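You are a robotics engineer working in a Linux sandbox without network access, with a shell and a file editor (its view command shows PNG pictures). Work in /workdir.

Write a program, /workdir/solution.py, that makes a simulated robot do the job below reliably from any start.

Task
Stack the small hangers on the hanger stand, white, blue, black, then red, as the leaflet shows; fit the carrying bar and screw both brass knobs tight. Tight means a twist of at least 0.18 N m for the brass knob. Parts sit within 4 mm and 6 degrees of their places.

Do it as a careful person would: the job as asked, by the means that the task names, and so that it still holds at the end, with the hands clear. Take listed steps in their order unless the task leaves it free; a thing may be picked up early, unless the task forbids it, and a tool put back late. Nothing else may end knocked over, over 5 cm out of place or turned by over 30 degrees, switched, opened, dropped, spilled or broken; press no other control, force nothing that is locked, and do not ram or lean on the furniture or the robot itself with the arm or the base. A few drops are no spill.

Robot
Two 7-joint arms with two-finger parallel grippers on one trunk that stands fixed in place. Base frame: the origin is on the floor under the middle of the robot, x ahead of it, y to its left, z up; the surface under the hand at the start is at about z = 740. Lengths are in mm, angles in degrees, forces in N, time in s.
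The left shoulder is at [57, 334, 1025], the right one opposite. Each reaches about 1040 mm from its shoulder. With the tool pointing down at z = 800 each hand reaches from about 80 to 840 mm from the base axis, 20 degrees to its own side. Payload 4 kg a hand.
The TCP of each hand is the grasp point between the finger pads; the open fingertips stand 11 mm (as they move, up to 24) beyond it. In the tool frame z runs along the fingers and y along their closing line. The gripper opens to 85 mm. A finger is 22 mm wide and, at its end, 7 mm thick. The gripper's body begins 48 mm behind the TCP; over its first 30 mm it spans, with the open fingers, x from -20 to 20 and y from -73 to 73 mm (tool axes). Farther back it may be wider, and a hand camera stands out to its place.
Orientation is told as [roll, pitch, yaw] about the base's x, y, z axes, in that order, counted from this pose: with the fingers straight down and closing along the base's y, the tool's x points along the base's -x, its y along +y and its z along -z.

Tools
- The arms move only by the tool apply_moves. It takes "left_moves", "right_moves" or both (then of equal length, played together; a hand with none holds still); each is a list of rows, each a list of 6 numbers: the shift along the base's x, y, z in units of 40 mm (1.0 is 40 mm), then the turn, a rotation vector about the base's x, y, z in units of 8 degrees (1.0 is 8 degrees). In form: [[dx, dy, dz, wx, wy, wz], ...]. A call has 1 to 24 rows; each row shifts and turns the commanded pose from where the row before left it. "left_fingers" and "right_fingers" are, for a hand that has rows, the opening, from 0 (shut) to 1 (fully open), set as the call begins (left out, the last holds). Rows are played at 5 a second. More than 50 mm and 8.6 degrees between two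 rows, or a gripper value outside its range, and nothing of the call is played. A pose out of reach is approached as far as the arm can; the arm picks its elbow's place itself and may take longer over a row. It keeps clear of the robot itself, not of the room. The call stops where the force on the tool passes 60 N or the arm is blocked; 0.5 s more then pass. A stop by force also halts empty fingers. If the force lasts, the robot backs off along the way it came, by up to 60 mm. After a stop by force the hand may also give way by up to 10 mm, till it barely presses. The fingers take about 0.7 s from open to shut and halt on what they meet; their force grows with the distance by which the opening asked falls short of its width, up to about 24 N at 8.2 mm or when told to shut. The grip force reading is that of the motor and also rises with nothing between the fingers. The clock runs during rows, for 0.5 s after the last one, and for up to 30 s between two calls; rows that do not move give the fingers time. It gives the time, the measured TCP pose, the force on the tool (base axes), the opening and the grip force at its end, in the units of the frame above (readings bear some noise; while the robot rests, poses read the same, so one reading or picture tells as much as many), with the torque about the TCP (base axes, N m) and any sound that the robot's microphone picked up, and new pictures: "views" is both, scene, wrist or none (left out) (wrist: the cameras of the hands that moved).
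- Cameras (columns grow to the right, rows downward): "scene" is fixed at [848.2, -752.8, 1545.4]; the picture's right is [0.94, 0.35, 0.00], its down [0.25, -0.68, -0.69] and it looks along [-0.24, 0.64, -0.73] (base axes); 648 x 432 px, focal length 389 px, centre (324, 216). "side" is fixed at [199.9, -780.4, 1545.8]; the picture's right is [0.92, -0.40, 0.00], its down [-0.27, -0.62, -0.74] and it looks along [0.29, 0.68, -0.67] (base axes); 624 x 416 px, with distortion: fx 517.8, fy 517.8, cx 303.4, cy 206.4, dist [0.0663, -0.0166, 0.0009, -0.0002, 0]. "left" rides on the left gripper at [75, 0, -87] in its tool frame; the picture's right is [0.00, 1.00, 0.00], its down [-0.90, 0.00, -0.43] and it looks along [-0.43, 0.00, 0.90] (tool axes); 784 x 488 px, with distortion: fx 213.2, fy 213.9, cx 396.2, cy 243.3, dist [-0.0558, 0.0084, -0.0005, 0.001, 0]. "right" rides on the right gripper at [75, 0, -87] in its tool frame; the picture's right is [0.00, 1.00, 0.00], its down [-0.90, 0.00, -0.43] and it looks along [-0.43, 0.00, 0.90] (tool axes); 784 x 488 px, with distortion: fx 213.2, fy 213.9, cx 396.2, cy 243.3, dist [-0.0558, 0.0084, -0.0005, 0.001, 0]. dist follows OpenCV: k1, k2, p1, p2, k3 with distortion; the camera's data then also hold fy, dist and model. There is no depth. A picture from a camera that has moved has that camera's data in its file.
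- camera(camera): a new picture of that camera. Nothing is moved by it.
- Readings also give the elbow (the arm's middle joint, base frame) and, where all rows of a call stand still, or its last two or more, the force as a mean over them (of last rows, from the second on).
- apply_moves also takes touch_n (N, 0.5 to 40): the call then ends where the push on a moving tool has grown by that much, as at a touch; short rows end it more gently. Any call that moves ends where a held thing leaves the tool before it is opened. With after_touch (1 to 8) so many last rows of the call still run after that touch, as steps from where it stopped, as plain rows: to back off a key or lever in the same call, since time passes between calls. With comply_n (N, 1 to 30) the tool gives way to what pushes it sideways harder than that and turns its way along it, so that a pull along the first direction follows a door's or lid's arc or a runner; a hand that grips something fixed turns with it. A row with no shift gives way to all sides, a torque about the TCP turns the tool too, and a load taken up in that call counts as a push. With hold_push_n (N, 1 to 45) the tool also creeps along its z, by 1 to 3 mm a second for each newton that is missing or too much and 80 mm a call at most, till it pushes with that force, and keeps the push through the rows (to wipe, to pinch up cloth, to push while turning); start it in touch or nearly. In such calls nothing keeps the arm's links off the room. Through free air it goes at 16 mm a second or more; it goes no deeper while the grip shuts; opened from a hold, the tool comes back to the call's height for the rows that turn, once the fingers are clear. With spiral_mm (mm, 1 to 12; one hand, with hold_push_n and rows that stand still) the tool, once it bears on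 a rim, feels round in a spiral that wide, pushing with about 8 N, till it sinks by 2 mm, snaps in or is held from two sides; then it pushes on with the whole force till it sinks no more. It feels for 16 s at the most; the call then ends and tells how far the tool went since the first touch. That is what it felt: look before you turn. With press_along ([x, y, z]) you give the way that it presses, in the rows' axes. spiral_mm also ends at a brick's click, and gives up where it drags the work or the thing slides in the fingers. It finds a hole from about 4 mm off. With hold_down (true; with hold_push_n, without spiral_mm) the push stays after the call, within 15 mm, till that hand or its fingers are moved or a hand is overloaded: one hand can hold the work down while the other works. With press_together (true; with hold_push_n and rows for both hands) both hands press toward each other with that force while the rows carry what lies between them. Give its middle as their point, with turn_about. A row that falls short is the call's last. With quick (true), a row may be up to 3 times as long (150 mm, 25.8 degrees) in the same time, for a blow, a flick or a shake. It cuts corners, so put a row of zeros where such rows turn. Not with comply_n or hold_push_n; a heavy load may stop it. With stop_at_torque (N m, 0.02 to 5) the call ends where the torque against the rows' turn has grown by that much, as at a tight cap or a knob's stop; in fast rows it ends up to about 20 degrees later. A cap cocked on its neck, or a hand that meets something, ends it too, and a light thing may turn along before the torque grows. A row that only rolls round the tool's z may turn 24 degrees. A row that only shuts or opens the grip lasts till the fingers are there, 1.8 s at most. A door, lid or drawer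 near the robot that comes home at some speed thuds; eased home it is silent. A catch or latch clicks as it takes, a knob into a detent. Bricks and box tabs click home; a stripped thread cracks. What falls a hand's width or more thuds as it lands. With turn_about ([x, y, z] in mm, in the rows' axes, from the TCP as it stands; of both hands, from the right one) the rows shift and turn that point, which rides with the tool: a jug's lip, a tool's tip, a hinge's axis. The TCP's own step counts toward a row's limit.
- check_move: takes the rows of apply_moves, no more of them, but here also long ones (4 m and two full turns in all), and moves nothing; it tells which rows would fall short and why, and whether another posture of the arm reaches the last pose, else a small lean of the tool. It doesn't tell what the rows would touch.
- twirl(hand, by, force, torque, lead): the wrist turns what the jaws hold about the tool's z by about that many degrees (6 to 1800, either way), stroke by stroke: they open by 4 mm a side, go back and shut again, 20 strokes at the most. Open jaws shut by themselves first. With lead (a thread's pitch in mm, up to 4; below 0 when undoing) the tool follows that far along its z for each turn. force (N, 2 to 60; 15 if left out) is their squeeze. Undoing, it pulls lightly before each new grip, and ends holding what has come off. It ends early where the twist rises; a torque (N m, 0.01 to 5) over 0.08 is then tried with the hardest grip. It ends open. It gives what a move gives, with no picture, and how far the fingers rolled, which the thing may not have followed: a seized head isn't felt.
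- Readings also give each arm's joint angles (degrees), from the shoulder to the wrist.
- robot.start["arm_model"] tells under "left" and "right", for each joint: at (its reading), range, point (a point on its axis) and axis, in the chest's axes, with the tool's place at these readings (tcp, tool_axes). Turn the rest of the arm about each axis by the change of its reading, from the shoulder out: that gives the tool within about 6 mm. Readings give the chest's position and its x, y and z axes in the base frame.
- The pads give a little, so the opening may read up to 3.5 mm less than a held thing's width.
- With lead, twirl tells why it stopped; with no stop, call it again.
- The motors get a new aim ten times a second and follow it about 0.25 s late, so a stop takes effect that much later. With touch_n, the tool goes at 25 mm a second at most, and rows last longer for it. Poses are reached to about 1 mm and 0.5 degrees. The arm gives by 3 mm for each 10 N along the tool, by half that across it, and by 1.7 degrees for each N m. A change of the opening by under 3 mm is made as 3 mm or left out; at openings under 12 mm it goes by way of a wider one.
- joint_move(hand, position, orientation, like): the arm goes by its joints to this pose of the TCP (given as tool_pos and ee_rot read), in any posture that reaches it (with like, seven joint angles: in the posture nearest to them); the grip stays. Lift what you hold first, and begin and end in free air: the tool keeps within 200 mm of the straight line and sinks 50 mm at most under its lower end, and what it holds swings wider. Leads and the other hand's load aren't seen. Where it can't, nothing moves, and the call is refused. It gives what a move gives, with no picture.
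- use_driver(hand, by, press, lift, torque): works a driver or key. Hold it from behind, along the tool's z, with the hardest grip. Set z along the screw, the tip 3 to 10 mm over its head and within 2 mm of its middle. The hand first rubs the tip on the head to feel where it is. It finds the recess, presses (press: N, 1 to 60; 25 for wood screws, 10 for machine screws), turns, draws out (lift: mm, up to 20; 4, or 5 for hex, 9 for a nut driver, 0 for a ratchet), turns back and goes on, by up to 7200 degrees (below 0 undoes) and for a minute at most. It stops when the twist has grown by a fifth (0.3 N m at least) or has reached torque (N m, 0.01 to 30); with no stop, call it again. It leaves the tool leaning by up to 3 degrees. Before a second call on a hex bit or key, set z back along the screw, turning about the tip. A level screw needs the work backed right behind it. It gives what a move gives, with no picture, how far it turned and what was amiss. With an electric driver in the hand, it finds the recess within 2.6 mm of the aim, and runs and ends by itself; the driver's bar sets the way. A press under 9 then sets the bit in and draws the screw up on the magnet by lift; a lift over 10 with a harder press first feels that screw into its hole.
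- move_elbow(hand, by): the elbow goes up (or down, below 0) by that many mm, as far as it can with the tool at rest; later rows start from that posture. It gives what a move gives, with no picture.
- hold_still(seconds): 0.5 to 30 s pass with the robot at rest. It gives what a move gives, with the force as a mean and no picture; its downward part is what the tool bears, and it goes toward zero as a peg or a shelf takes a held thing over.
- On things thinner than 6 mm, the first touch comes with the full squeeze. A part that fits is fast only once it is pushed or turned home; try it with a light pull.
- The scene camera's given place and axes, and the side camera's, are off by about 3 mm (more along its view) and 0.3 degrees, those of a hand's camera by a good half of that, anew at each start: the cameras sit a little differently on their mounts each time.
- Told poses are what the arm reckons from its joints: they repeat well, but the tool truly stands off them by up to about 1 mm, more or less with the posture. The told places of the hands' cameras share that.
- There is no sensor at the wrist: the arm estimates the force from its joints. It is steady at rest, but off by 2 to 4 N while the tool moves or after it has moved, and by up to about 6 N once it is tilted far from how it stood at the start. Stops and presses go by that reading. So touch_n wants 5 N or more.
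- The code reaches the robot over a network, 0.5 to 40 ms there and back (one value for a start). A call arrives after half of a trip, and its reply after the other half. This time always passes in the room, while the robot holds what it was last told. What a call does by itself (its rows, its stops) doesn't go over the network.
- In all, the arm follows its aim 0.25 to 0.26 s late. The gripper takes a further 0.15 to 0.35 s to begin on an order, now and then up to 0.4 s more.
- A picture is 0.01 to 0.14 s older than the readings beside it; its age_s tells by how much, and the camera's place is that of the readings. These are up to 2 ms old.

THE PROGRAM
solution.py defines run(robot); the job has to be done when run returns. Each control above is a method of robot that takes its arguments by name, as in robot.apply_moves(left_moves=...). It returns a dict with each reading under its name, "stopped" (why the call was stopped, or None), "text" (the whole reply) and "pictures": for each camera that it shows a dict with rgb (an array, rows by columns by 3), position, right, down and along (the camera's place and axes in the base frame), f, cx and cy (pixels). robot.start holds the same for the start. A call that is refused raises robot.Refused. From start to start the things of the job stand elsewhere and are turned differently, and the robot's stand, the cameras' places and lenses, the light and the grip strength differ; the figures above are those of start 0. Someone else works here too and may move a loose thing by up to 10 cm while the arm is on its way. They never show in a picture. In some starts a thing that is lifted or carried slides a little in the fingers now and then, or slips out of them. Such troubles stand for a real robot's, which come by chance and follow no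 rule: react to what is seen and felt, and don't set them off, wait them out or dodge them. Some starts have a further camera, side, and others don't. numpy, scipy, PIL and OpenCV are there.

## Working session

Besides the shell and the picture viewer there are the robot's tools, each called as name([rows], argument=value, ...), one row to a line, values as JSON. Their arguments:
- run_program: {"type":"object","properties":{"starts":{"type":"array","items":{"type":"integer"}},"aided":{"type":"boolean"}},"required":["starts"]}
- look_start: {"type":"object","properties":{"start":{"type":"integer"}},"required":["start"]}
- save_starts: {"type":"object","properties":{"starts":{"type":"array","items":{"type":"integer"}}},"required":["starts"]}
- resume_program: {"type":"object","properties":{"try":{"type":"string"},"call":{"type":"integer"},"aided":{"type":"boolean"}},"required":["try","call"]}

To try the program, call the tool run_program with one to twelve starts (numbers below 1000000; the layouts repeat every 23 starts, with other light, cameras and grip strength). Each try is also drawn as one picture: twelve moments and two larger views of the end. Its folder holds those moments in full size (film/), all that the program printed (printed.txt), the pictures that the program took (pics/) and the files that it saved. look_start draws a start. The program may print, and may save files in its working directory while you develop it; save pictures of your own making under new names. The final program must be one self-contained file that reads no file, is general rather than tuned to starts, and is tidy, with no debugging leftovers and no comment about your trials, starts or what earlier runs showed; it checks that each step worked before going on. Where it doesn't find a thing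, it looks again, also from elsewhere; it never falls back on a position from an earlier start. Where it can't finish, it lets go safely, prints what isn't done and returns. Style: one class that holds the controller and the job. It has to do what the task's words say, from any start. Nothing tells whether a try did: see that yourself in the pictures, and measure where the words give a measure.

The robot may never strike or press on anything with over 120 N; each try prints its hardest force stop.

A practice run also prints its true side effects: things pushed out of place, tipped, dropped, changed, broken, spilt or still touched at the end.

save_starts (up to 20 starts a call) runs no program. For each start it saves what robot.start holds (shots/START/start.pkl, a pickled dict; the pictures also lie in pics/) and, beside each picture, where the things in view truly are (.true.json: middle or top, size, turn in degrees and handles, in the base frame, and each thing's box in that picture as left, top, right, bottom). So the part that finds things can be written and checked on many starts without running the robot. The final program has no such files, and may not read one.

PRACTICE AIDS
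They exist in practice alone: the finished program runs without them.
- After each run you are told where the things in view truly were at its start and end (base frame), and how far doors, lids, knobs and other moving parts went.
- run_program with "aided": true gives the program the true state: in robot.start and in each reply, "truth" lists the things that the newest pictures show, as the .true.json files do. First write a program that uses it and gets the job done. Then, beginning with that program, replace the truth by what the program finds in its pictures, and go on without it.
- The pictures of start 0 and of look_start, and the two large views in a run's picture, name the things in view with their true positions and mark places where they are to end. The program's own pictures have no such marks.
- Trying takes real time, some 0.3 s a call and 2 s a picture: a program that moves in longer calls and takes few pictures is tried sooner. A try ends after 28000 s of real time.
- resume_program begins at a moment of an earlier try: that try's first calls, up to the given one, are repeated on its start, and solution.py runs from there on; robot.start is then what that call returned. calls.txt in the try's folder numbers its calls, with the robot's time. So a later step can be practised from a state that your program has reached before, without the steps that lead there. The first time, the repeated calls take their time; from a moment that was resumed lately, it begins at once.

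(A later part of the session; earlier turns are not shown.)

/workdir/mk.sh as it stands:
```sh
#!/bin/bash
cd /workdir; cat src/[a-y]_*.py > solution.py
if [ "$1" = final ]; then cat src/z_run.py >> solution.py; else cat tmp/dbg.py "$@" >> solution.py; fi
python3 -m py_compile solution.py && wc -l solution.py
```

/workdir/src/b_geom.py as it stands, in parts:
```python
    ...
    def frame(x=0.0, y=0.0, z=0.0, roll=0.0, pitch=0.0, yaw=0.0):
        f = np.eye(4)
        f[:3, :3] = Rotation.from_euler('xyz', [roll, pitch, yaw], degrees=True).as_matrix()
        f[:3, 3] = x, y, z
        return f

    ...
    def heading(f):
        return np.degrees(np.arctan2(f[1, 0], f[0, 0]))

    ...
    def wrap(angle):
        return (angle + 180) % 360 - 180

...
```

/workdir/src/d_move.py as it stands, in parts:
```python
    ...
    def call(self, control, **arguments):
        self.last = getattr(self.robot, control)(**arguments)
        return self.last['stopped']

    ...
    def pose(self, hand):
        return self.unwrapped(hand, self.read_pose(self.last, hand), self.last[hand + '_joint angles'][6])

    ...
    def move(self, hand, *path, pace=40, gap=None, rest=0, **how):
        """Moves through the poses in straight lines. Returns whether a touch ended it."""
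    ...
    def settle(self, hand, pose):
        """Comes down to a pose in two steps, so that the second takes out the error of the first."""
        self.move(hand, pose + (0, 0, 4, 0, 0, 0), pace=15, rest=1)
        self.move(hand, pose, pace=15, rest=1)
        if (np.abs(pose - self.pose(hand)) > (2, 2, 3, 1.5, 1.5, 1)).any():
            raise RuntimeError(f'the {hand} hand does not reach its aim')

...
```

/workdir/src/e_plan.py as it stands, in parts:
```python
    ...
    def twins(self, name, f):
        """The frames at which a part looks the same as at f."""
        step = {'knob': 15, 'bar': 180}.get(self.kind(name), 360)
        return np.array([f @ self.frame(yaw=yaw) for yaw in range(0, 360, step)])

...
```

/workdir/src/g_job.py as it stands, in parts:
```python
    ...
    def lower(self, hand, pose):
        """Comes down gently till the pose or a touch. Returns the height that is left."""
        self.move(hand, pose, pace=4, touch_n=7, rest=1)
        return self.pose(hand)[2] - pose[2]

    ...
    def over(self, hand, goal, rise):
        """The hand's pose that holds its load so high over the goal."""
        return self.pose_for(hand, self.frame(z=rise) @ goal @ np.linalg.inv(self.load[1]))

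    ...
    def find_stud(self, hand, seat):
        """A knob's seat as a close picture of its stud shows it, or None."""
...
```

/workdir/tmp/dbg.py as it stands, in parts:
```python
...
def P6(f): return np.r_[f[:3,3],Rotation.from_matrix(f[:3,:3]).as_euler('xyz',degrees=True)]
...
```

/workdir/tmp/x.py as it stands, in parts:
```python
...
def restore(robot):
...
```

```bash
cd /workdir; cat src/g_job.py src/z_run.py; cat tmp/dbg.py; cat tmp/lg.sh; cat tmp/mkres.py; cat tmp/x.py | cut -c1-300
```

```text
    # ------------------------------------------------------------------ handling parts

    def seat(self, name, post=1):
        """A part's frame in the stand's when it is in place."""
        if name in HANGERS:
            return self.frame(z=PLATE + HEIGHT['hanger'] * HANGERS.index(name))
        return self.frame(z=SHOULDER) if name == 'bar' else self.frame(post * POST, 0, SHOULDER + HEIGHT['bar'])

    def apart(self, name, f, g):
        """How far (mm) and by how much of a turn (degrees) two frames of a part differ."""
        change = np.linalg.inv(f) @ g
        turn = 0 if name in KNOBS else np.abs([self.heading(twin) for twin in self.twins(name, change)]).min()
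        return np.linalg.norm(change[:3, 3]), max(turn, self.lean(change))

    def lower(self, hand, pose):
        """Comes down gently till the pose or a touch. Returns the height that is left."""
        self.move(hand, pose, pace=4, touch_n=7, rest=1)
        return self.pose(hand)[2] - pose[2]

    def lift_off(self, hand):
        """Lifts the load straight up, or first draws it out from under what overhangs it."""
        low = self.shifted(hand, z=2.5)

        def cost(path):
            poses = self.steps(path, 3, 5)
            room = self.room(poses, WIDTH[self.kind(self.load[0])], load=self.load).min()
            return np.linalg.norm(path[1] - low) / 20 + 3 * max(4 - room, 0) + 3 * self.strain(hand, poses).max()

        outs = [low + np.r_[length * np.cos(angle), length * np.sin(angle), 0, 0, 0, 0]
                for length in (0, 12, 25, 40) for angle in np.radians(range(0, 360 if length else 1, 45))]
        self.move(hand, *min(([low, out, out + (0, 0, 42, 0, 0, 0)] for out in outs), key=cost), pace=10)

    def pick(self, name, hand, grip, twin):
        """Takes a part from where it lies. Returns False if it has to be planned anew."""
        kind, expected = self.kind(name), self.twins(name, self.where[name])[twin]
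        taking = self.grips[kind][0][grip]
        self.tried.append((name, hand, grip))
        self.travel(hand, self.pose_for(hand, self.frame(z=45) @ expected @ taking), OPENING[kind])
        found = self.find(name, [self.look(hand)], 130)
        if found is None:
            raise RuntimeError(f'the {name} is not where it was')
        shift, turn = self.apart(name, expected, found)
        if shift > 8 or turn > 5:
            self.tried.pop()
            return False
        source = min(self.twins(name, found), key=lambda f: np.linalg.norm(f - expected))
        pose = self.pose_for(hand, source @ taking)
        self.settle(hand, pose + (0, 0, 26, 0, 0, 0))
        if self.lower(hand, pose) > 2.5:
            raise RuntimeError(f'the fingers met something over the {name}')
        if not -3.5 < self.grip(hand, 0) - WIDTH[kind] < 3:
            raise RuntimeError(f'the fingers did not close on the {name}')
        x, _, z = (np.linalg.inv(self.tool(self.pose(hand))) @ source @ taking)[:3, 3]
        self.load = name, self.frame(x, 0, z) @ np.linalg.inv(taking)
        del self.where[name]
        self.lift_off(hand)
        self.measure_load(self.look(hand))
        return True

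    def over(self, hand, goal, rise):
        """The hand's pose that holds its load so high over the goal."""
        return self.pose_for(hand, self.frame(z=rise) @ goal @ np.linalg.inv(self.load[1]))

    def let_go(self, hand, rise):
        kind = self.kind(self.load[0])
        self.where[self.load[0]] = self.tool(self.pose(hand)) @ self.load[1]
        self.load = None
        self.grip(hand, OPENING[kind])
        self.move(hand, self.shifted(hand, z=rise), pace=15)

    def put_down(self, hand, goal):
        """Lays the load on the table."""
        name = self.load[0]
        self.travel(hand, self.over(hand, goal, 45))
        self.measure_load(self.look(hand))
        self.move(hand, self.over(hand, goal, 12), pace=15)
        self.lower(hand, self.over(hand, goal, -.5))
        self.let_go(hand, 45)
        if self.find(name, [self.look(hand)], 60) is None:
            raise RuntimeError(f'the {name} is not where it was laid')

    def aim(self, hand, seat):
        """Brings the load just over the studs, going by pictures that show it together with the stand."""
        rise = STUD + 12 - seat[2, 3]
        for _ in range(4):
            self.travel(hand, self.viewpoint(hand, self.over(hand, self.where['stand'] @ seat, rise)))
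            far = self.look(hand)
            self.measure_load(far)
            before = self.where['stand']
            stand = self.find('stand', [far], 130)
            if stand is None:
                raise RuntimeError('the stand is not where it was')
            if self.apart('stand', before, stand)[0] > 15:
                continue
            self.travel(hand, self.over(hand, stand @ seat, rise))
            near = self.look(hand)
            self.measure_load(near)
            _, _, share = self.fit('stand', stand, [near], (1.5, 1.5, 1, .1, .1, .5))
            if share > .35:
                self.note('stand', self.fit('stand', stand, [far, near], ON_TABLE, radii=(2, 1.5, 1.5))[0])
                self.settle(hand, self.over(hand, self.where['stand'] @ seat, rise))
                return
        raise RuntimeError('the stand cannot be measured')

    def thread_on(self, hand, seat):
        """Lowers a hanger or the bar over both posts to its seat. Returns False, lifted clear, if it catches."""
        goal = self.where['stand'] @ seat
        top = self.over(hand, goal, STUD + 12 - seat[2, 3])
        halfway = (SHOULDER - 20 if self.load[0] in HANGERS else STUD - 16) - seat[2, 3]
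        for rise, slack in ((halfway, 2), (-.5, 3)):
            short = self.lower(hand, self.over(hand, goal, rise))
            shift, turn = self.apart(self.load[0], self.frame(z=rise) @ goal, self.measure_load(self.look(hand), False))
            if short > slack or turn > 3 or shift > 5:
                self.move(hand, top, pace=8)
                return False
        return True

    def confirm(self, name, seat, views):
        """Whether the pictures show a part in its seat."""
        goal = self.where['stand'] @ seat
        f, count, share = self.fit(name, goal, views, (3, 3, 2, 2, 2, 2), ignore=('stand',))
        shift, turn = self.apart(name, goal, f)
        return share > .3 and shift < 4 and turn < 4

    def mount_flat(self, hand, seat):
        name = self.load[0]
        for _ in range(4):
            self.aim(hand, seat)
            if self.thread_on(hand, seat):
                break
        else:
            raise RuntimeError(f'the {name} does not go over the posts')
        self.let_go(hand, max(45, STUD - 30 - seat[2, 3]))
        if not self.confirm(name, seat, [self.look(hand)]):
            raise RuntimeError(f'the {name} is not seen in its place')

    def find_stud(self, hand, seat):
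        """A knob's seat as a close picture of its stud shows it, or None."""
        goal = self.where['stand'] @ seat
        pose = self.over(hand, goal, STUD + 15 - seat[2, 3])
        pose[:2] -= 40 * self.tool(pose)[:2, 0]
        self.travel(hand, pose)
        view = self.look(hand)
        self.measure_load(view)
        starts = [self.frame(x, y) @ goal for x, y in itertools.product((0, -3, 3), repeat=2)]
        f, count, share = self.fit('stud', goal, [view], (5, 5, .3, .01, .01, .01), starts, tuple(self.where))
        return f if share > .55 and count > 10 else None

    def start_knob(self, hand, seat):
        """Sets the knob in the hand on its stud. Returns the frame in which it will be tight."""
        for _ in range(4):
            goal = self.find_stud(hand, seat)
            if goal is None:
                self.aim(hand, seat)
                continue
            self.settle(hand, self.over(hand, goal, STUD + 6 - seat[2, 3]))
            if self.lower(hand, self.over(hand, goal, 4)) > 6:
                self.call('apply_moves', **{hand + '_moves': [[0] * 6] * 5}, hold_push_n=8, spiral_mm=4)
            if self.pose(hand)[2] - self.over(hand, goal, 4)[2] < 6:
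                return goal
            self.move(hand, self.shifted(hand, z=14), pace=8)
        raise RuntimeError(f'the {self.load[0]} does not go on its stud')

    def mount_knob(self, hand, seat):
        name = self.load[0]
        goal = self.start_knob(hand, seat)
        goal[:2, 3] = (goal[:2, 3] + self.pose(hand)[:2]) / 2
        self.load = None
        self.grip(hand, OPENING['knob'])
        for _ in range(5):
            self.move(hand, np.r_[goal[:3, 3] + (0, 0, TIP + 6), 0, 0, self.pose(hand)[5]], rest=1)
            if self.call('twirl', hand=hand, by=720, force=20, torque=.3, lead=1.25):
                break
        self.move(hand, self.shifted(hand, z=45), pace=15, gap=OPENING['knob'])
        self.where[name] = goal
        if not self.confirm(name, seat, [self.look(hand)]):
            raise RuntimeError(f'the {name} is not seen in its place')

    def slide(self, name, shift):
        """Slides a part over the table with the shut fingers pressed on its top."""
        _, hand, pose = self.press_poses(name, shift)
        expected = self.where[name]
        self.travel(hand, pose + (0, 0, 45, 0, 0, 0), 0)
        found = self.find(name, [self.look(hand)], 130)
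        if found is None:
            raise RuntimeError(f'the {name} is not where it was')
        away, turn = self.apart(name, expected, found)
        if away > 8 or turn > 5:
            return
        pose[:2] += found[:2, 3] - expected[:2, 3]
        self.settle(hand, pose + (0, 0, 10, 0, 0, 0))
        self.move(hand, pose - (0, 0, 4 if name == 'stand' else 2.5, 0, 0, 0), pace=3, rest=1)
        self.move(hand, self.shifted(hand, *shift), pace=5, rest=1)
        self.move(hand, self.shifted(hand, z=50), pace=15)
        self.note(name, self.frame(*shift) @ found)
        if self.find(name, [self.look(hand)], 130) is None:
            raise RuntimeError(f'the {name} is not where it was slid')

    # ------------------------------------------------------------------ the job

    def knob_cost(self, stand, post):
        """The least cost at which a hand can screw a knob on this post."""
        return min(self.put_costs(hand, KNOBS[0], stand @ self.seat(KNOBS[0], post)).min() for hand in HANDS)

    def bring_stand(self):
        """Slides the stand a little nearer if a hand couldn't stand upright over one of its studs."""
        for _ in range(3):
            stand = self.where['stand']
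            if max(self.knob_cost(stand, post) for post in (1, -1)) < 1.3:
                return
            shifts = [(max(self.knob_cost(self.frame(*shift) @ stand, post) for post in (1, -1))
                       + np.linalg.norm(shift) / 40, shift) for shift in self.slides('stand', 120)]
            cost, shift = min(shifts, key=lambda option: option[0], default=(np.inf, None))
            if cost == np.inf:
                return
            self.slide('stand', shift)

    def relay(self, name, put_costs):
        """Carries a part to a free place from which it can be taken to its seat."""
        headings = [0] if name in KNOBS else range(0, 360, 45)
        for goal in itertools.islice(self.free_places(name, headings), 40):
            if self.choose(name, goal, put_costs)[0] < 4:
                plan = self.choose(name, self.where[name], {h: self.put_costs(h, name, goal) for h in HANDS})
                if plan[0] < np.inf:
                    if self.pick(name, *plan[1:4]):
                        self.put_down(plan[1], self.twins(name, goal)[plan[4]])
                    return
        raise RuntimeError(f'the {name} cannot be reached')

    def fetch(self, name, seat):
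        """Gets a part into a hand that can take it to its seat. Returns the hand, and the seat as it will be met."""
        for _ in range(6):
            put_costs = {hand: self.put_costs(hand, name, self.where['stand'] @ seat) for hand in HANDS}
            plan = self.choose(name, self.where[name], put_costs)
            if plan[0] > 4.5 and name not in KNOBS:
                options = [(self.choose(name, self.frame(*shift) @ self.where[name], put_costs)[0]
                            + 1 + np.linalg.norm(shift) / 150, shift) for shift in self.slides(name, 150)]
                options.sort(key=lambda option: option[0])
                shift = next((shift for cost, shift in options
                              if cost < plan[0] and self.press_poses(name, shift)[0] < np.inf), None)
                if shift is not None:
                    self.slide(name, shift)
                    continue
            if plan[0] == np.inf:
                self.relay(name, put_costs)
            elif self.pick(name, *plan[1:4]):
                return plan[1], self.twins(name, seat)[plan[4]]
        raise RuntimeError(f'the {name} could not be taken')

    def free_post(self, name):
        """The post for a knob: one without a knob, and best so that each knob is near the hand that needs it."""
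        taken = [np.sign(self.seated[knob][0, 3]) for knob in KNOBS if knob in self.seated]
        if taken:
            return -taken[0]
        other = KNOBS[name == KNOBS[0]]
        return 1 if (self.where[name][1, 3] - self.where[other][1, 3]) * self.where['stand'][1, 0] > 0 else -1

    def clear_way(self, name):
        """Moves away a knob that lies where the hangers are to hang over the stand, or close by the bar."""
        for knob in KNOBS:
            if name in (HANGERS[0], 'bar'):
                f = self.where['stand' if name in HANGERS else name]
                if self.distance(name, f, self.where[knob][:3, 3]) < 40:
                    goal = self.where['stand'] @ self.seat(knob, self.free_post(knob))
                    self.relay(knob, {hand: self.put_costs(hand, knob, goal) for hand in HANDS})

    def install(self, name):
        self.bring_stand()
        self.clear_way(name)
        hand, seat = self.fetch(name, self.seat(name, self.free_post(name) if name in KNOBS else 1))
        (self.mount_knob if name in KNOBS else self.mount_flat)(hand, seat)
        self.seated[name] = seat

    def free_hands(self):
        """Lays down what a hand still holds and takes both hands out of the way."""
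        for hand in sorted(HANDS, key=lambda h: self.pose(h)[2]):
            if self.load and self.last[hand + '_finger_gap'] < WIDTH[self.kind(self.load[0])] - 4:
                self.load = None
            if not self.load:
                self.grip(hand, max(self.last[hand + '_finger_gap'] + 8, 28) if self.pose(hand)[2] < 900 else 30)
            self.move(hand, self.shifted(hand, z=np.clip(905 - self.pose(hand)[2], 0, 130 if self.load else 60)), pace=10)
            if self.load:
                self.lay_aside(hand)
            self.park(hand)

    def lay_aside(self, hand):
        """Lays the load on the nearest free place."""
        name = self.load[0]
        now = self.tool(self.pose(hand)) @ self.load[1]
        places = itertools.islice(self.free_places(name, self.heading(now) + np.array([0, 45, -45, 90, -90])), 60)
        goal = min(places, key=lambda f: np.linalg.norm(f[:2, 3] - now[:2, 3]) / 300 + self.visit_costs(
            hand, (f @ np.linalg.inv(self.load[1]))[None], 45, OPENING[self.kind(name)], ())[0])
        self.put_down(hand, goal)

    def run(self):
        order = HANGERS + ('bar',) + KNOBS
        for attempt in range(8):
            try:
                if attempt:
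                    self.free_hands()
                self.survey()
                for name in order:
                    if name not in self.seated:
                        self.install(name)
                break
            except (RuntimeError, self.robot.Refused) as trouble:
                self.report(trouble)
        self.free_hands()


def run(robot):
    Caddy(robot).run()


import pickle, sys, time, traceback
np.set_printoptions(precision=1, suppress=True, linewidth=200)
def P6(f): return np.r_[f[:3,3],Rotation.from_matrix(f[:3,:3]).as_euler('xyz',degrees=True)]
class Dev(Caddy):
    n=0; k=0
    def __init__(s,robot):
        s.log=open('log.txt','w'); super().__init__(robot); s.worst=1e9; s.truth=[]
    def say(s,*a): print(f"[{s.n} t{s.last['time']:.0f}]",*a,file=s.log,flush=True)
    def call(s,control,**a):
        st=super().call(control,**a); s.n+=1; l=s.last
        h=a.get('hand') or ('left' if 'left_moves' in a else 'right')
        s.worst=min(s.worst,s.wall-l['left_elbow'][1])
        s.say('   .',control,h,len(a.get(h+'_moves',[])),s.read_pose(l,h),'F',np.array(l[h+'_force']),'Tz',l[h+'_ft_torque'][2],'gap',l[h+'_finger_gap'],l[h+'_grip_force'],'q7',l[h+'_joint angles'][6],'%.0f'%s.posture(h,s.pose(h)[None])[2][0],'el',np.array(l[h+'_elbow']),st or '',l.get('fingers rolled',''),[x for x in l['text'].split('\n') if 'sound' in x or 'heard' in x or 'microph' in x] or '')
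        if l.get('truth'): s.truth=l['truth']
        if control=='twirl' or 'spiral_mm' in a: s.say('TEXT',{k:v for k,v in l.items() if not k.startswith(('left','right','chest','pict','truth','text'))},[x for x in l['text'].split('\n') if not x.startswith(('left','right','chest','time'))])
        return st
    def make_view(s,reply,hand):
        v=super().make_view(reply,hand); s.k+=1; v['id']=s.k
        pickle.dump(dict(reply={k:x for k,x in reply.items() if k!='text'},hand=hand,mount=s.mount[hand],mounts=dict(s.mount),wall=s.wall,where=dict(s.where),load=s.load,seated=dict(s.seated),call=s.n),open(f'v{s.k:03}.pkl','wb'))
        return v
    def err(s,name,f):
        kind=s.kind(name)
        if kind=='stud':
            T=[t for t in s.truth if t['name']=='hanger stand']
            if not T: return ''
            P=s.place(s.frame(*T[0]['centre'][:2],740,yaw=T[0]['yaw']),[(122,-28,108),(-122,-28,108)])-f[:3,3]
            return f'err {-P[np.linalg.norm(P,axis=1).argmin()]}'
        nm={'hanger':'small hanger','knob':'brass knob','bar':'carrying bar','stand':'hanger stand'}[kind]
        c=s.place(f,{'hanger':(0,60.5,5),'knob':(0,0,11),'bar':(0,0,6),'stand':(0,28,60)}[kind])
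        T=[t for t in s.truth if t['name']==nm]
        if not T: return ''
        t=min(T,key=lambda t:np.linalg.norm(c-t['centre']))
        return f"err {c-t['centre']} {0 if kind=='knob' else (s.heading(f)-t['yaw']+90)%180-90:.1f} tilt {t['tilt']}"
    def fit(s,name,prior,views,*a,**k):
        f,c,sh=super().fit(name,prior,views,*a,**k)
        s.say(' fit',sys._getframe(1).f_code.co_name,name,[v['id'] for v in views],P6(f),'d',P6(np.linalg.inv(prior)@f),f'n{c:.0f} sh{sh:.2f}',s.err(name,f))
        return f,c,sh
    def match(s,kind,*a,**k):
        f,sc=super().match(kind,*a,**k); s.say(' match',kind,P6(f),f'{sc:.2f}'); return f,sc
    def pick(s,name,hand,grip,twin):
        s.say('PICK',name,hand,s.poses_of(s.grips[s.kind(name)][0][grip])[0]); return super().pick(name,hand,grip,twin)
    def report(s,t):
        tb=traceback.extract_tb(t.__traceback__); s.say('TROUBLE',t,[x.name for x in tb if x.name!='g'][1:]); print(f'!{s.n}',str(t)[:110]); s.nt=getattr(s,'nt',0)+1
        if s.nt>=s.maxt: raise SystemError('stop')
    maxt=4
def wrapm(n):
    def g(s,*a,**k):
        s.say(n.upper(),*[x if not isinstance(x,np.ndarray) or x.ndim<2 else P6(x) for x in a if not isinstance(x,(dict,list))]); r=getattr(Caddy,n)(s,*a,**k)
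        if n in('thread_on','confirm','lower'): s.say(n,'->',r)
        return r
    setattr(Dev,n,g)
for n in('slide','relay','aim','thread_on','confirm','install','survey','lower','put_down','free_hands'):
    if hasattr(Caddy,n): wrapm(n)
def run(robot):
    d=Dev(robot); t0=time.process_time()
    try: d.run()
    except Exception as e:
        d.say(traceback.format_exc()); print('EXC',repr(e))
    print('seated',len(d.seated),'wall',d.wall,'elbow gap',round(d.worst),'cpu',round(time.process_time()-t0))
#!/bin/bash
# usage: lg.sh run from to  -> compact log incl. calls
awk -v a=${2:-0} -v b=${3:-99999} '{ if (match($0,/^\[[0-9]+/)) n=substr($0,2,RLENGTH-1)+0; if (n>=a && n<=b) print }' /workdir/runs/$1/log.txt | sed -E 's/ +/ /g; s/\[ /[/g; s/ \]/]/g; s/apply_moves //; s/ el \[[^]]*\]//' | cut -c1-${W:-190}
# usage: mkres.py run viewid  -> prints snippet defining restore(robot)
import sys,pickle,base64,glob
d=pickle.load(open(f'/workdir/runs/{sys.argv[1]}/v{int(sys.argv[2]):03}.pkl','rb'))
st=dict(mounts=d['mounts'],wall=d['wall'],where=d['where'],load=d['load'],seated=d['seated'],lens={k:v for k,v in d['reply']['pictures'][d['hand']].items() if k in('f','fy','cx','cy','dist')})
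print("import base64\nSTATE=pickle.loads(base64.b64decode(%r))"%base64.b64encode(pickle.dumps(st)).decode())
print('''def restore(robot):
    MODEL.update(robot.start)
    class R:
        start=MODEL
        def __getattr__(s,k): return getattr(robot,k)
    d=Dev(R()); d.robot=robot; d.last=robot.start
    d.mount,d.wall,d.where,d.load,d.seated=(STATE[k] for k in('mounts','wall','where','load','seated'))
    for h in HANDS:
        d.lens[h]=dict(STATE['lens'],free=np.ones((488,784),np.uint8))
        d.blind.update({(h,k):d.blind_costs(h,k) for k in WIDTH})
    return d
''')
s=pickle.load(open('/workdir/shots/0/start.pkl','rb'))
print('MODEL=',repr({'arm_model':s['arm_model']}))
import base64
STATE=pickle.loads(base64.b64decode('gASV3QsAAAAAAAB9lCiMBm1vdW50c5R9lCiMBGxlZnSUjBZudW1weS5fY29yZS5tdWx0aWFycmF5lIwMX3JlY29uc3RydWN0lJOUjAVudW1weZSMB25kYXJyYXmUk5RLAIWUQwFilIeUUpQoSwFLBEsEhpRoB4wFZHR5cGWUk5SMAmY4lImIh5RSlChLA4wBPJROTk5K/////0r/////SwB0lGKJQ4BSrZHrITVOv3APtkSP3uy/7cryx8ub27+zdwvItCF
def restore(robot):
    MODEL.update(robot.start)
    class R:
        start=MODEL
        def __getattr__(s,k): return getattr(robot,k)
    d=Dev(R()); d.robot=robot; d.last=robot.start
    d.mount,d.wall,d.where,d.load,d.seated=(STATE[k] for k in('mounts','wall','where','load','seated'))
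    for h in HANDS:
        d.lens[h]=dict(STATE['lens'],free=np.ones((488,784),np.uint8))
        d.blind.update({(h,k):d.blind_costs(h,k) for k in WIDTH})
    return d

MODEL= {'arm_model': {'left': {'at': [-34.37, 28.09, -62.45, 78.75, 24.76, 87.55, 153.81], 'range': [[-175.0, 175.0], [-126.0, 126.0], [-175.0, 175.0], [2.0, 145.0], [-175.0, 175.0], [-117.0, 117.0], [-175.0, 175.0]], 'point': [[60.0, 330.0, -128.4], [57.0, 334.4, 0.0], [135.1, 395.6, 185.6], [214.4
def run(robot):
    d=restore(robot); h='right'; name=d.load[0]
    seat=d.seat(name,1)@d.frame(yaw=0)
    seat=min((d.seat(name,p) for p in (1,-1)),key=lambda s:np.linalg.norm((d.where['stand']@s)[:2,3]-(610,-82)))
    seat=min(d.twins(name,seat),key=lambda s:abs(d.wrap(d.heading(d.where['stand']@s)+90)))
    goal=d.find_stud(h,seat); print(P6(goal))
    for k,(x,y) in enumerate([(0,0),(.8,0),(-.8,0),(0,.8),(0,-.8),(1.6,0),(-1.6,0),(0,1.6),(0,-1.6),(2.4,0),(-2.4,0),(0,2.4),(0,-2.4)]):
        g=d.frame(x,y)@goal
        d.settle(h,d.over(h,g,19))
        sh=d.lower(h,d.over(h,g,4)); p=d.pose(h); e=p[:2]-d.over(h,goal,4)[:2]; msg=f'{x,y} at {e} short {sh:.1f}'
        if sh>6:
            st=d.call('apply_moves',right_moves=[[0,0,0,0,0,-1]]*4+[[0,0,0,0,0,1]]*4,hold_push_n=8)
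            q=d.pose(h); msg+=f' turn-> {q[:2]-p[:2]} short {q[2]-d.over(h,g,4)[2]:.1f} {st}'
        d.move(h,np.r_[d.pose(h)[:2],897,d.pose(h)[3:]],pace=8)
        g2=d.find_stud(h,seat); print(msg,'stud moved',None if g2 is None else (g2-goal)[:2,3],'held',P6(d.load[1])[:3])
        if g2 is not None: goal=g2
```

View /workdir/start0/pics/000_scene.png

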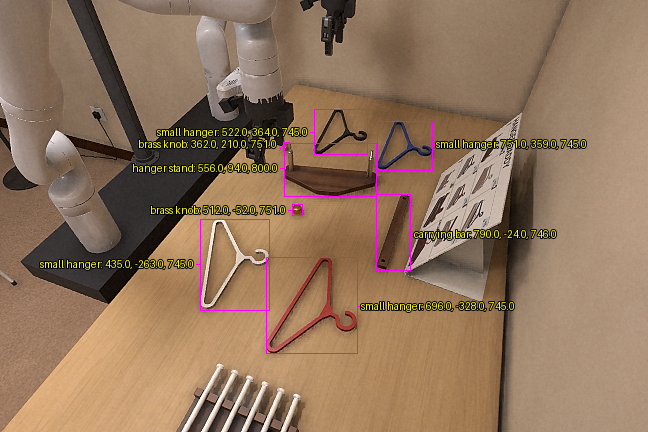

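```bash
cd /workdir; head -5 runs/017_start2/calls.txt | cut -c1-200; awk '{print substr($0,1,150)}' runs/017_start2/calls.txt | sed -n 140,175p; W=200 tmp/lg.sh 017_start2 125 150
```

```text
1 0.2 s check_move
2 1.5 s apply_moves
3 2.2 s apply_moves
4 2.3 s check_move
5 4.2 s apply_moves
140 225.1 s apply_moves
141 227.3 s apply_moves
142 228.1 s apply_moves
143 231.0 s apply_moves
144 232.2 s apply_moves
145 232.9 s apply_moves
146 233.1 s check_move
147 236.8 s apply_moves
148 237.6 s move_elbow
149 237.7 s check_move
150 241.4 s apply_moves
151 242.1 s apply_moves
152 243.2 s apply_moves
153 244.3 s apply_moves
154 246.4 s apply_moves
155 248.5 s apply_moves
156 250.5 s apply_moves
157 251.2 s apply_moves
158 251.8 s check_move
159 257.1 s apply_moves
160 258.2 s apply_moves
161 259.0 s apply_moves
162 260.7 s apply_moves
163 261.7 s apply_moves
164 263.1 s apply_moves
165 272.8 s apply_moves
166 275.2 s apply_moves
167 276.1 s apply_moves
168 325.8 s twirl
169 326.7 s apply_moves
170 385.6 s twirl
171 386.5 s apply_moves
172 454.1 s twirl
173 455.3 s apply_moves
174 456.0 s apply_moves
175 458.0 s apply_moves
[125 t241] . right 16 [693.9 -160.8 811.6 -0.2 0.1 104.9] F [-0.1 -0.8 -1.4] Tz 0.07 gap 44.0 0.0 q7 -86.5 -91 
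[126 t242] . right 1 [693.4 -161.1 811.5 -0.2 0.2 104.9] F [0.1 -0.9 -0.2] Tz 0.07 gap 44.0 0.1 q7 -86.5 -91 
[126 t242] match knob [695. -162. 740. 0. 0. 0.] 0.97
[126 t242] fit find first knob [44] [694.1 -161.9 739.4 0. -0. 0.1] d [0.3 -0.1 -0.6 0. -0. 0.3] n55 sh0.91 err [0.1 -0.9 -0.6] 0.0 tilt 0
[126 t242] fit find first knob [44] [694.1 -161.9 739.4 0. -0. 0.3] d [-0.9 0.1 -0.6 0. -0. 0.3] n55 sh0.92 err [0.1 -0.9 -0.6] 0.0 tilt 0
[127 t243] . right 2 [694.4 -162. 797.7 0.2 -0.1 105.4] F [0.8 -0.3 1.] Tz 0.15 gap 44.0 0.1 q7 -85.8 -90 
[128 t244] . right 2 [694.7 -162.4 792.4 0. 0.1 105.] F [0.8 -0.4 0.4] Tz 0.02 gap 44.0 0.1 q7 -86.1 -90 
[128 t244] LOWER right [694.1 -161.9 767. 0. 0. -254.7]
[129 t246] . right 8 [693.9 -161.3 767.5 0. 0.1 105.5] F [0.4 -1.1 1.5] Tz 0.1 gap 44.0 0.0 q7 -85.6 -90 
[129 t246] lower -> 0.5
[130 t248] . right 5 [693.7 -161.4 767.4 0. 0.1 105.5] F [0.1 -1.1 1.8] Tz 0.08 gap 27.5 34.9 q7 -85.5 -90 
[131 t250] . right 7 [693.9 -161.3 811.8 0. 0.1 105.5] F [0.9 -0.3 -2.3] Tz -0.1 gap 27.5 34.9 q7 -85.7 -90 
[132 t251] . right 1 [694. -161.2 811.8 0. 0.1 105.5] F [0.9 -0.3 -2.2] Tz -0.09 gap 27.5 34.5 q7 -85.7 -90 
[132 t251] fit measure_load first knob [45] [694.2 -161.8 783.9 -0. 0. 105.5] d [0.1 -0. -0.5 -0. -0.1 -0.] n47 sh0.72 err [0.2 -0.7 -1.1] 0.0 tilt 0
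[133 t257] . right 24 [614. -123.4 924.9 0. -0.2 -98.1] F [0.8 -1.1 -0.6] Tz -0.02 gap 27.5 34.7 q7 49.3 61 
[134 t258] . right 3 [609.6 -121.3 903.5 0. -0.2 -90.1] F [-0.2 -1.1 1.] Tz 0.01 gap 27.5 34.6 q7 55.5 68 
[135 t259] . right 1 [609.8 -121.2 903.9 0. -0.2 -90.1] F [-0.4 -1.2 0.9] Tz -0.01 gap 27.5 34.7 q7 55.5 68 
[135 t259] fit measure_load first knob [46] [609.7 -120.9 876.3 -0. -0.3 -90.1] d [0.1 -0.1 0.3 0. -0.1 0.] n50 sh0.79 err [-0.3 -0.8 -0.7] 0.0 tilt 0
[135 t259] fit find_stud stud [46] [610.3 -81.5 848. 0. 0. -90.1] d [0.3 1.2 0. 0. 0. 0.] n26 sh0.88 err [0.3 0.5 0.]
[136 t261] . right 4 [610.6 -82.5 898.9 0. 0.3 -90.1] F [0.2 -0.5 0.] Tz 0.13 gap 27.5 34.6 q7 53.0 66 
[137 t262] . right 2 [610.3 -81.2 894.3 0. 0.3 -90.1] F [1.6 -1.3 0.7] Tz 0.18 gap 27.5 34.5 q7 52.9 65 
[137 t262] LOWER right [610.4 -82. 879.6 0. 0.1 -90.1]
[138 t263] . right 5 [610.6 -82.5 887.6 -0.1 -0.1 -90.1] F [1. 0.3 -1.6] Tz 0.13 gap 27.5 34.8 q7 52.7 65 stopped in row 5 (right hand): the force on the tool changed by as much as was asked; the comm
[138 t263] lower -> 8.022328949185408
[139 t273] . right 5 [607.4 -88.5 882. 0.2 0.3 -89.8] F [-1.8 -4.4 0.9] Tz 0.12 gap 27.5 34.3 q7 53.1 66 stopped in row 5 (right hand): it sank and bears again, or is held from two sides; the commande
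[139 t273] TEXT {'stopped': 'stopped in row 5 (right hand): it sank and bears again, or is held from two sides; the commanded pose is now the measured one', 'time': 272.8, 'the right tool went since t
[140 t275] . right 5 [607.4 -88.5 882. 0.3 0.3 -89.8] F [0.4 0.4 -0.7] Tz 0.13 gap 44.0 0.0 q7 53.1 66 
[141 t276] . right 2 [609.1 -81.4 877.5 0.2 0.3 -89.8] F [0.6 -1. 0.3] Tz 0.22 gap 44.0 0.1 q7 52.7 66 
[142 t326] . twirl right 0 [606.4 -89.1 876.9 -1. -0.1 90.7] F [1. -0.1 -0.3] Tz 0.05 gap 40.5 0.0 q7 -103.0 -114 720.0 
[142 t326] TEXT {'stopped': None, 'time': 325.8, 'fingers rolled': 720.0, 'strokes': 5} ['fingers rolled: 720.0', 'strokes: 5']
[143 t327] . right 2 [608.7 -84.9 877.3 0.2 0. 90.7] F [0.5 -1.6 -0.9] Tz -0.01 gap 40.5 0.0 q7 -103.3 -114 
[144 t386] . twirl right 0 [608. -89.2 876.7 -0.1 0. 90.3] F [0.9 0. 0.6] Tz 0.09 gap 39.7 0.1 q7 -102.7 -114 720.0 
[144 t386] TEXT {'stopped': None, 'time': 385.6, 'fingers rolled': 720.0, 'strokes': 5} ['fingers rolled: 720.0', 'strokes: 5']
[145 t386] . right 2 [608.9 -85.5 876.6 -0.1 0.1 90.3] F [0.3 -1. 1.5] Tz 0.08 gap 39.7 0.0 q7 -103.1 -114 
[146 t454] . twirl right 0 [606.9 -90.3 875.9 -0.7 0. 136.9] F [0.5 0.1 0.5] Tz 0.16 gap 40.5 0.1 q7 -61.2 -67 the twist at the wrist rose to the torque asked for 691.0 
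[146 t454] TEXT {'stopped': 'the twist at the wrist rose to the torque asked for', 'time': 454.1, 'fingers rolled': 691.0, 'strokes': 6} ['fingers rolled: 691.0', 'strokes: 6', 'stopped: the twist at 
[147 t455] . right 3 [607.3 -90.2 920.7 -0.7 0. 136.8] F [-0.4 -0.3 -0.3] Tz 0.2 gap 44.3 0.0 q7 -61.7 -67 
[148 t456] . right 1 [607.3 -90. 920.7 -0.7 0. 136.9] F [-0.4 -0.4 0.1] Tz 0.2 gap 44.3 0.0 q7 -61.7 -67 
[148 t456] CONFIRM first knob [122. 0. 108. 0. 0. 0.]
[148 t456] fit confirm first knob [47] [609.6 -82.8 847.6 -0.1 0.1 -90.1] d [1.6 0.6 -0.4 -0.1 0.1 -0.] n13 sh0.21 err [2.7 7.2 -0.4] 0.0 tilt 0
[148 t456] confirm -> False
[148 t456] TROUBLE the first knob is not seen in its place ['install', 'mount_knob']
[148 t456] FREE_HANDS
[149 t458] . right 5 [607.3 -90. 920.7 -0.7 0. 136.9] F [-0.3 -0.2 0.1] Tz 0.21 gap 29.7 0.1 q7 -61.7 -67 
[150 t459] . right 1 [607.3 -90. 920.7 -0.7 0. 136.9] F [-0.3 -0.3 0.] Tz 0.2 gap 29.7 0.1 q7 -61.7 -67 
```

```bash
cd /workdir; ./mk.sh tmp/x.py
```

```text
1216 solution.py
```

resume_program(try="017_start2", call=161, aided=true)

```text
start 2: the program ran to its end; ended at 380 s after 105 calls; force stops 0; side effects: caddy knob0 is still touched; picture: runs/019_start2/film.png
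truly, at the start (base frame, mm): hanger stand middle [638.0, 40.0, 800.0], turned -90.0 degrees; small hanger middle [411.0, -214.0, 745.0], turned 164.0 degrees; small hanger middle [734.0, 366.0, 745.0], turned -85.0 degrees; small hanger middle [426.0, 366.0, 745.0], turned -177.0 degrees; small hanger middle [771.0, -375.0, 745.0], turned -119.0 degrees; carrying bar middle [755.0, 61.0, 746.0], turned -89.0 degrees; brass knob middle [694.0, -161.0, 751.0], turned 6.0 degrees; brass knob middle [526.0, -23.0, 751.0], turned -2.0 degrees
truly, at the end (base frame, mm): hanger stand middle [621.0, -6.0, 809.0], turned -83.0 degrees; small hanger middle [652.0, -5.0, 772.0], turned -83.0 degrees; small hanger middle [653.0, -3.0, 782.0], turned -83.0 degrees; small hanger middle [653.0, -4.0, 792.0], turned -83.0 degrees; small hanger middle [654.0, -2.0, 802.0], turned -83.0 degrees; carrying bar middle [595.0, -6.0, 851.0], turned -84.0 degrees; brass knob middle [610.0, -125.0, 886.0], turned 157.0 degrees; brass knob middle [526.0, -23.0, 751.0], turned -2.0 degrees; leaflet middle [946.0, 167.0, 873.0], turned -90.0 degrees
[610.1 -81.4 848.    0.    0.  -90.1]
(0, 0) at [ 0.2 -1.1] short 6.7 turn-> [0.2 0. ] short 2.8 None stud moved [ 0.6 -0.4] held [ 0.3 -0.1 26.5]
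(0.8, 0) at [ 0.2 -1. ] short 3.4 stud moved [-4.  -2.2] held [ 0.1 -0.1 24.1]
(-0.8, 0) at [-0.6 -0.8] short 6.0 turn-> [0. 0.] short 6.0 None stud moved None held [ 0.2 -0.  26.3]
(0, 0.8) at [-0.8  1.9] short 5.8 stud moved None held [ 0.2 -0.  26.3]
(0, -0.8) at [-1.1  0.7] short 7.7 turn-> [ 0.9 -1.6] short 5.1 None stud moved None held [ 0.2 -0.  26.3]
(1.6, 0) at [ 1.7 -0.4] short 9.4 turn-> [ 0.5 -0.4] short 7.3 None stud moved None held [ 0.2 -0.  26.7]
(-1.6, 0) at [-2.3  0.1] short 10.2 turn-> [ 0.6 -0.5] short 7.9 None stud moved None held [ 0.2 -0.  26.8]
(0, 1.6) at [-0.8  1.2] short 11.4 turn-> [ 0.7 -0.6] short 8.9 None stud moved None held [ 0.2  0.  26.9]
(0, -1.6) at [ 0.9 -2. ] short 6.5 turn-> [-0.1 -2.4] short 4.6 None stud moved None held [ 0.2  0.  26.8]
(2.4, 0) at [ 2.2 -0.6] short 8.4 turn-> [ 0.3 -0.2] short 6.4 None stud moved None held [ 0.1  0.  26.8]
(-2.4, 0) at [-2.9  1.3] short 11.6 turn-> [ 0.2 -0.7] short 9.0 None stud moved None held [ 0.1 -0.  26.9]
(0, 2.4) at [-0.1  1.1] short 11.6 turn-> [ 1.3 -2.3] short 7.8 None stud moved None held [ 0.1 -0.  27.2]
(0, -2.4) at [-1.1 -2.1] short 8.8 turn-> [ 1.4 -3.3] short 6.0 None stud moved None held [ 0.1 -0.  27. ]
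```

```bash
cd /workdir; W=210 tmp/lg.sh 019_start2 0 26 | grep -v TEXT
```

```text
[1 t260] . right 2 [609.3 -122.2 904.5 0.1 0.3 -90.1] F [-0.1 -0.5 -0.5] Tz -0.08 gap 27.5 34.9 q7 55.8 69 
[2 t261] . right 1 [609.4 -122.2 904.4 0.1 0.3 -90.1] F [0. -0.4 -0.2] Tz -0.07 gap 27.5 34.5 q7 55.8 69 
[2 t261] fit measure_load first knob [1] [609.4 -121.6 876.8 0.1 0.2 -90.1] d [0.1 -0.1 0.2 0. -0.1 0.] n49 sh0.77 err [0.3 -0.7 -1.2] 0.0 tilt 0
[2 t261] fit find_stud stud [1] [610.1 -81.4 848. 0. 0. -90.1] d [0.2 1.1 0. 0. 0. 0.] n25 sh0.86 err [0.1 0.6 0.]
[3 t263] . right 4 [609.6 -81.9 898.3 -0.1 -0.1 -90.2] F [0. -1.3 -0.3] Tz 0.06 gap 27.5 35.0 q7 52.7 65 
[4 t264] . right 2 [610.7 -81.9 894.9 -0.1 -0.1 -90.2] F [1.3 -0.5 -0.4] Tz 0.08 gap 27.5 34.5 q7 52.8 65 
[4 t264] LOWER right [610.2 -81.9 879.6 0. 0.1 -90.1]
[5 t265] . right 5 [610.4 -83. 886.3 -0.1 0.4 -90.2] F [-0.8 -1.4 -1.7] Tz 0.04 gap 27.5 35.0 q7 52.8 66 stopped in row 5 (right hand): the force on the tool changed by as much as was asked; the commanded pose 
[5 t265] lower -> 6.65912695307577
[6 t267] . right 8 [610.6 -83. 882.4 0.3 0.2 -90.5] F [-2. -2.8 6.4] Tz 0.08 gap 27.5 34.5 q7 52.4 65 
[7 t268] . right 2 [610.5 -82.8 892.9 0.2 0.2 -90.4] F [1.1 0.3 -1.9] Tz 0.2 gap 27.5 34.8 q7 52.7 65 
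[8 t270] . right 6 [609.4 -122.4 902.9 -0.1 0.2 -89.8] F [-0.1 -1.3 0.4] Tz 0.01 gap 27.5 35.3 q7 56.5 69 
[9 t271] . right 1 [609.5 -122.1 903. 0. 0.2 -89.9] F [-0.1 -1.2 0.2] Tz 0.01 gap 27.5 34.9 q7 56.4 69 
[9 t271] fit measure_load first knob [2] [609.4 -121.7 876.5 -0. 0. -89.9] d [0.1 -0. 1.1 -0. -0. 0.] n42 sh0.66 err [0.4 -0.7 -0.5] 0.0 tilt 0
[9 t271] fit find_stud stud [2] [610.7 -81.9 848. 0. 0. -90.1] d [0.6 1.7 0. 0. 0. 0.] n23 sh0.78 err [0.7 1.1 0.]
[10 t273] . right 4 [611.5 -81.7 898.2 -0.1 0.1 -90.4] F [0.3 -1.1 -1.5] Tz 0.06 gap 27.5 35.2 q7 53.2 65 
[11 t274] . right 2 [611.5 -81.5 893.1 -0.1 0.1 -89.9] F [0.6 -0.9 0.4] Tz 0.04 gap 27.5 34.9 q7 53.6 66 
[11 t274] LOWER right [611.7 -82.3 878.5 0. 0.2 -90.1]
[12 t275] . right 5 [611.1 -83.3 881.9 0.1 0.1 -89.9] F [-0.9 0.7 2.] Tz 0.01 gap 27.5 35.0 q7 53.2 66 stopped in row 5 (right hand): the force on the tool changed by as much as was asked; the commanded pose no
[12 t275] lower -> 3.387551490096598
[13 t276] . right 2 [610.9 -83.2 896.8 0.1 0. -89.9] F [1.9 -0.4 -0.7] Tz 0.05 gap 27.3 34.9 q7 53.6 66 
[14 t278] . right 5 [609.1 -121.3 902.8 -0.2 0.3 -90.3] F [0.9 -0.1 -0.6] Tz 0.06 gap 27.3 34.6 q7 56.3 69 
[15 t278] . right 1 [609.3 -121.2 903.2 -0.2 0.3 -90.3] F [0.8 -0.3 0.1] Tz 0.07 gap 27.3 34.6 q7 56.3 69 
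[15 t278] fit measure_load first knob [3] [609.1 -120.9 879.1 -0.2 0.1 -90.3] d [0.2 0. 2.4 -0. -0. -0.] n37 sh0.60 err [0.2 0. 2.1] 0.0 tilt 3
[15 t278] fit find_stud stud [3] [606.8 -84. 848. 0. 0. -90.1] d [2.8 -2.3 0. 0. 0. 0.] n25 sh0.87 err [-1.2 1. 0.]
[16 t280] . right 4 [606. -84.1 894.9 -0.2 0.3 -90.3] F [0.1 -2.1 -0.4] Tz 0.16 gap 27.3 35.1 q7 53.3 65 
[17 t281] . right 2 [605.7 -84.3 891.3 0.3 0.2 -89.8] F [0. -1. -0.6] Tz 0.15 gap 27.3 34.8 q7 53.3 66 
[17 t281] LOWER right [606.1 -84.2 876.1 0. 0.2 -90.1]
[18 t282] . right 5 [606.3 -85. 882.1 0.1 0.2 -90.2] F [0.1 -0.8 3.] Tz -0.08 gap 26.7 34.9 q7 53.0 65 stopped in row 5 (right hand): the force on the tool changed by as much as was asked; the commanded pose no
[18 t282] lower -> 6.017396173483348
[19 t285] . right 8 [606.3 -85. 882.1 0.1 0.3 -90.6] F [-0.8 -1.4 5.3] Tz -0.01 gap 26.7 34.7 q7 52.8 65 
[20 t286] . right 2 [605.4 -84.5 890.1 -0.4 0.2 -90.4] F [1.1 2.5 -8.9] Tz 0.04 gap 26.7 34.2 q7 53.3 65 
[21 t287] . right 3 [609.7 -122.9 903.5 0.2 0.2 -89.9] F [1.3 -2.3 -6.1] Tz 0.07 gap 26.7 35.0 q7 56.8 69 
[22 t288] . right 1 [610.2 -122.7 903.7 0.2 0.2 -89.9] F [1.5 -3.3 -5.1] Tz 0.07 gap 26.7 35.1 q7 56.9 69 
[22 t288] fit measure_load first knob [4] [610.2 -122.4 877.4 0.2 -0. -89.9] d [-0.1 0.1 -2.2 -0. -0. -0.] n35 sh0.59 err [0.2 -0.4 0.4] 0.0 tilt 5
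[22 t288] fit find_stud stud [4] [610.4 -79.9 848. -0. -0. -90.1] d [-1.4 1.3 -0. -0. -0. -0.] n1 sh0.03 err [2.5 48.6 -0.]
[23 t290] . right 4 [606.8 -83.5 898.4 0.3 0.7 -90.] F [1.1 -4.3 -2.9] Tz 0.06 gap 26.7 34.4 q7 53.9 66 
[24 t291] . right 2 [607.1 -84.7 893.8 0.2 -0.1 -90.5] F [1.3 -5.8 -1.9] Tz 0.17 gap 26.7 35.0 q7 53.1 65 
[24 t291] LOWER right [606.8 -83.5 878.3 0. 0.2 -90.1]
[25 t292] . right 5 [606. -82.4 884.1 0. 0.2 -90.4] F [0.6 -1.1 -4.8] Tz 0.11 gap 26.7 34.7 q7 53.0 65 stopped in row 5 (right hand): the force on the tool changed by as much as was asked; the commanded pose no
[25 t292] lower -> 5.815152709164408
[26 t293] . right 2 [606.5 -82.5 897.6 0. 0.1 -90.5] F [0.1 0.4 -7.6] Tz -0.05 gap 27.3 34.7 q7 53.2 65 
```

```bash
cd /workdir; python3 tmp/mkres.py 017_start2 46 > tmp/x0.py; cp tmp/x0.py tmp/x.py; cat >> tmp/x.py <<'E'
def run(robot):
    d=restore(robot); h='right'; name=d.load[0]; held=d.load
    seat=min((d.seat(name,p) for p in (1,-1)),key=lambda s:np.linalg.norm((d.where['stand']@s)[:2,3]-(610,-82)))
    seat=min(d.twins(name,seat),key=lambda s:abs(d.wrap(d.heading(d.where['stand']@s)+90)))
    goal=d.find_stud(h,seat); print(P6(goal)); held=d.load
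    for k,(x,y) in enumerate([(3,0),(-3,0),(0,3),(0,-3),(2,0),(-2,0),(0,2),(0,-2),(1,0),(-1,0),(0,1),(0,-1)]):
        g=d.frame(x,y)@goal; d.load=held
        d.settle(h,d.over(h,g,19))
        sh=d.lower(h,d.over(h,g,4)); p=d.pose(h); e=p[:2]-d.over(h,goal,4)[:2]; msg=f'{x,y} at {e} short {sh:.1f}'
        if sh>5:
            st=d.call('apply_moves',right_moves=[[0,0,0,0,0,.5]]*8,hold_push_n=8)
            q=d.pose(h); msg+=f' turn-> {q[:2]-p[:2]} short {q[2]-d.over(h,g,4)[2]:.1f} {st}'
        d.move(h,np.r_[d.pose(h)[:2],897,d.pose(h)[3:]],pace=2)
        g2=d.find_stud(h,seat); print(msg,'stud moved',None if g2 is None else (g2-goal)[:2,3],'held',P6(d.load[1])[:3])
        if g2 is None: break
        goal=g2
E
./mk.sh tmp/x.py
```

```text
1216 solution.py
```

resume_program(try="017_start2", call=161, aided=true)

```text
start 2: the program ran to its end; ended at 386 s after 96 calls; force stops 0; side effects: caddy knob0 is still touched; picture: runs/020_start2/film.png
truly, at the start (base frame, mm): hanger stand middle [638.0, 40.0, 800.0], turned -90.0 degrees; small hanger middle [411.0, -214.0, 745.0], turned 164.0 degrees; small hanger middle [734.0, 366.0, 745.0], turned -85.0 degrees; small hanger middle [426.0, 366.0, 745.0], turned -177.0 degrees; small hanger middle [771.0, -375.0, 745.0], turned -119.0 degrees; carrying bar middle [755.0, 61.0, 746.0], turned -89.0 degrees; brass knob middle [694.0, -161.0, 751.0], turned 6.0 degrees; brass knob middle [526.0, -23.0, 751.0], turned -2.0 degrees
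truly, at the end (base frame, mm): hanger stand middle [635.0, 38.0, 800.0], turned -89.0 degrees; small hanger middle [668.0, 38.0, 765.0], turned -89.0 degrees; small hanger middle [669.0, 39.0, 775.0], turned -89.0 degrees; small hanger middle [668.0, 37.0, 785.0], turned -89.0 degrees; small hanger middle [668.0, 38.0, 795.0], turned -89.0 degrees; carrying bar middle [608.0, 38.0, 841.0], turned -89.0 degrees; brass knob middle [608.0, -123.0, 891.0], turned 120.0 degrees; brass knob middle [526.0, -23.0, 751.0], turned -2.0 degrees; leaflet middle [946.0, 167.0, 873.0], turned -90.0 degrees
[610.1 -81.5 848.    0.    0.  -90.1]
(3, 0) at [3.2 0.3] short 8.6 turn-> [-0.3  2.2] short 8.7 None stud moved [-0.1 -0.1] held [ 0.3 -0.1 27.8]
(-3, 0) at [-3.3  0.3] short 8.6 turn-> [-0.2  0.3] short 8.6 None stud moved [0.  0.1] held [ 0.3 -0.1 27.8]
(0, 3) at [0.3 2.6] short 8.2 turn-> [0.4 1.5] short 8.1 None stud moved [0.1 0.1] held [ 0.3 -0.1 27.6]
(0, -3) at [-0.1 -2.4] short 2.8 stud moved [-1.1 -0.8] held [ 0.3 -0.1 27.6]
(2, 0) at [ 1.2 -0.9] short 7.2 turn-> [-0.1 -0.1] short 6.7 None stud moved [0.3 0.1] held [ 0.2 -0.  27. ]
(-2, 0) at [-0.1 -1.7] short 2.7 stud moved [-3.1 -0.1] held [ 0.3 -0.1 27.2]
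(0, 2) at [-0.2  1.7] short 7.9 turn-> [-1.1  2.6] short 7.7 None stud moved [0.  0.1] held [ 0.3 -0.1 27.2]
(0, -2) at [-0.4 -1.9] short 2.2 stud moved [-0.7  0.1] held [ 0.2 -0.1 27.2]
(1, 0) at [1.1 0.2] short 7.8 turn-> [-0.8  2.1] short 7.8 None stud moved [ 0.2 -0. ] held [ 0.3 -0.1 27.2]
(-1, 0) at [-0.9  0.7] short 7.1 turn-> [ 0.2 -1. ] short 1.9 None stud moved [-0.3  0.4] held [ 0.3 -0.1 25.2]
(0, 1) at [0.1 0. ] short 5.0 turn-> [-0.8  0.8] short -0.2 None stud moved [ 1.9 -1.1] held [ 0.3 -0.  21. ]
(0, -1) at [ 0.2 -0.9] short 5.3 turn-> [-0.4  0.5] short -0.2 None stud moved [ 1.5 -1.5] held [ 0.3 -0.  21.9]
```

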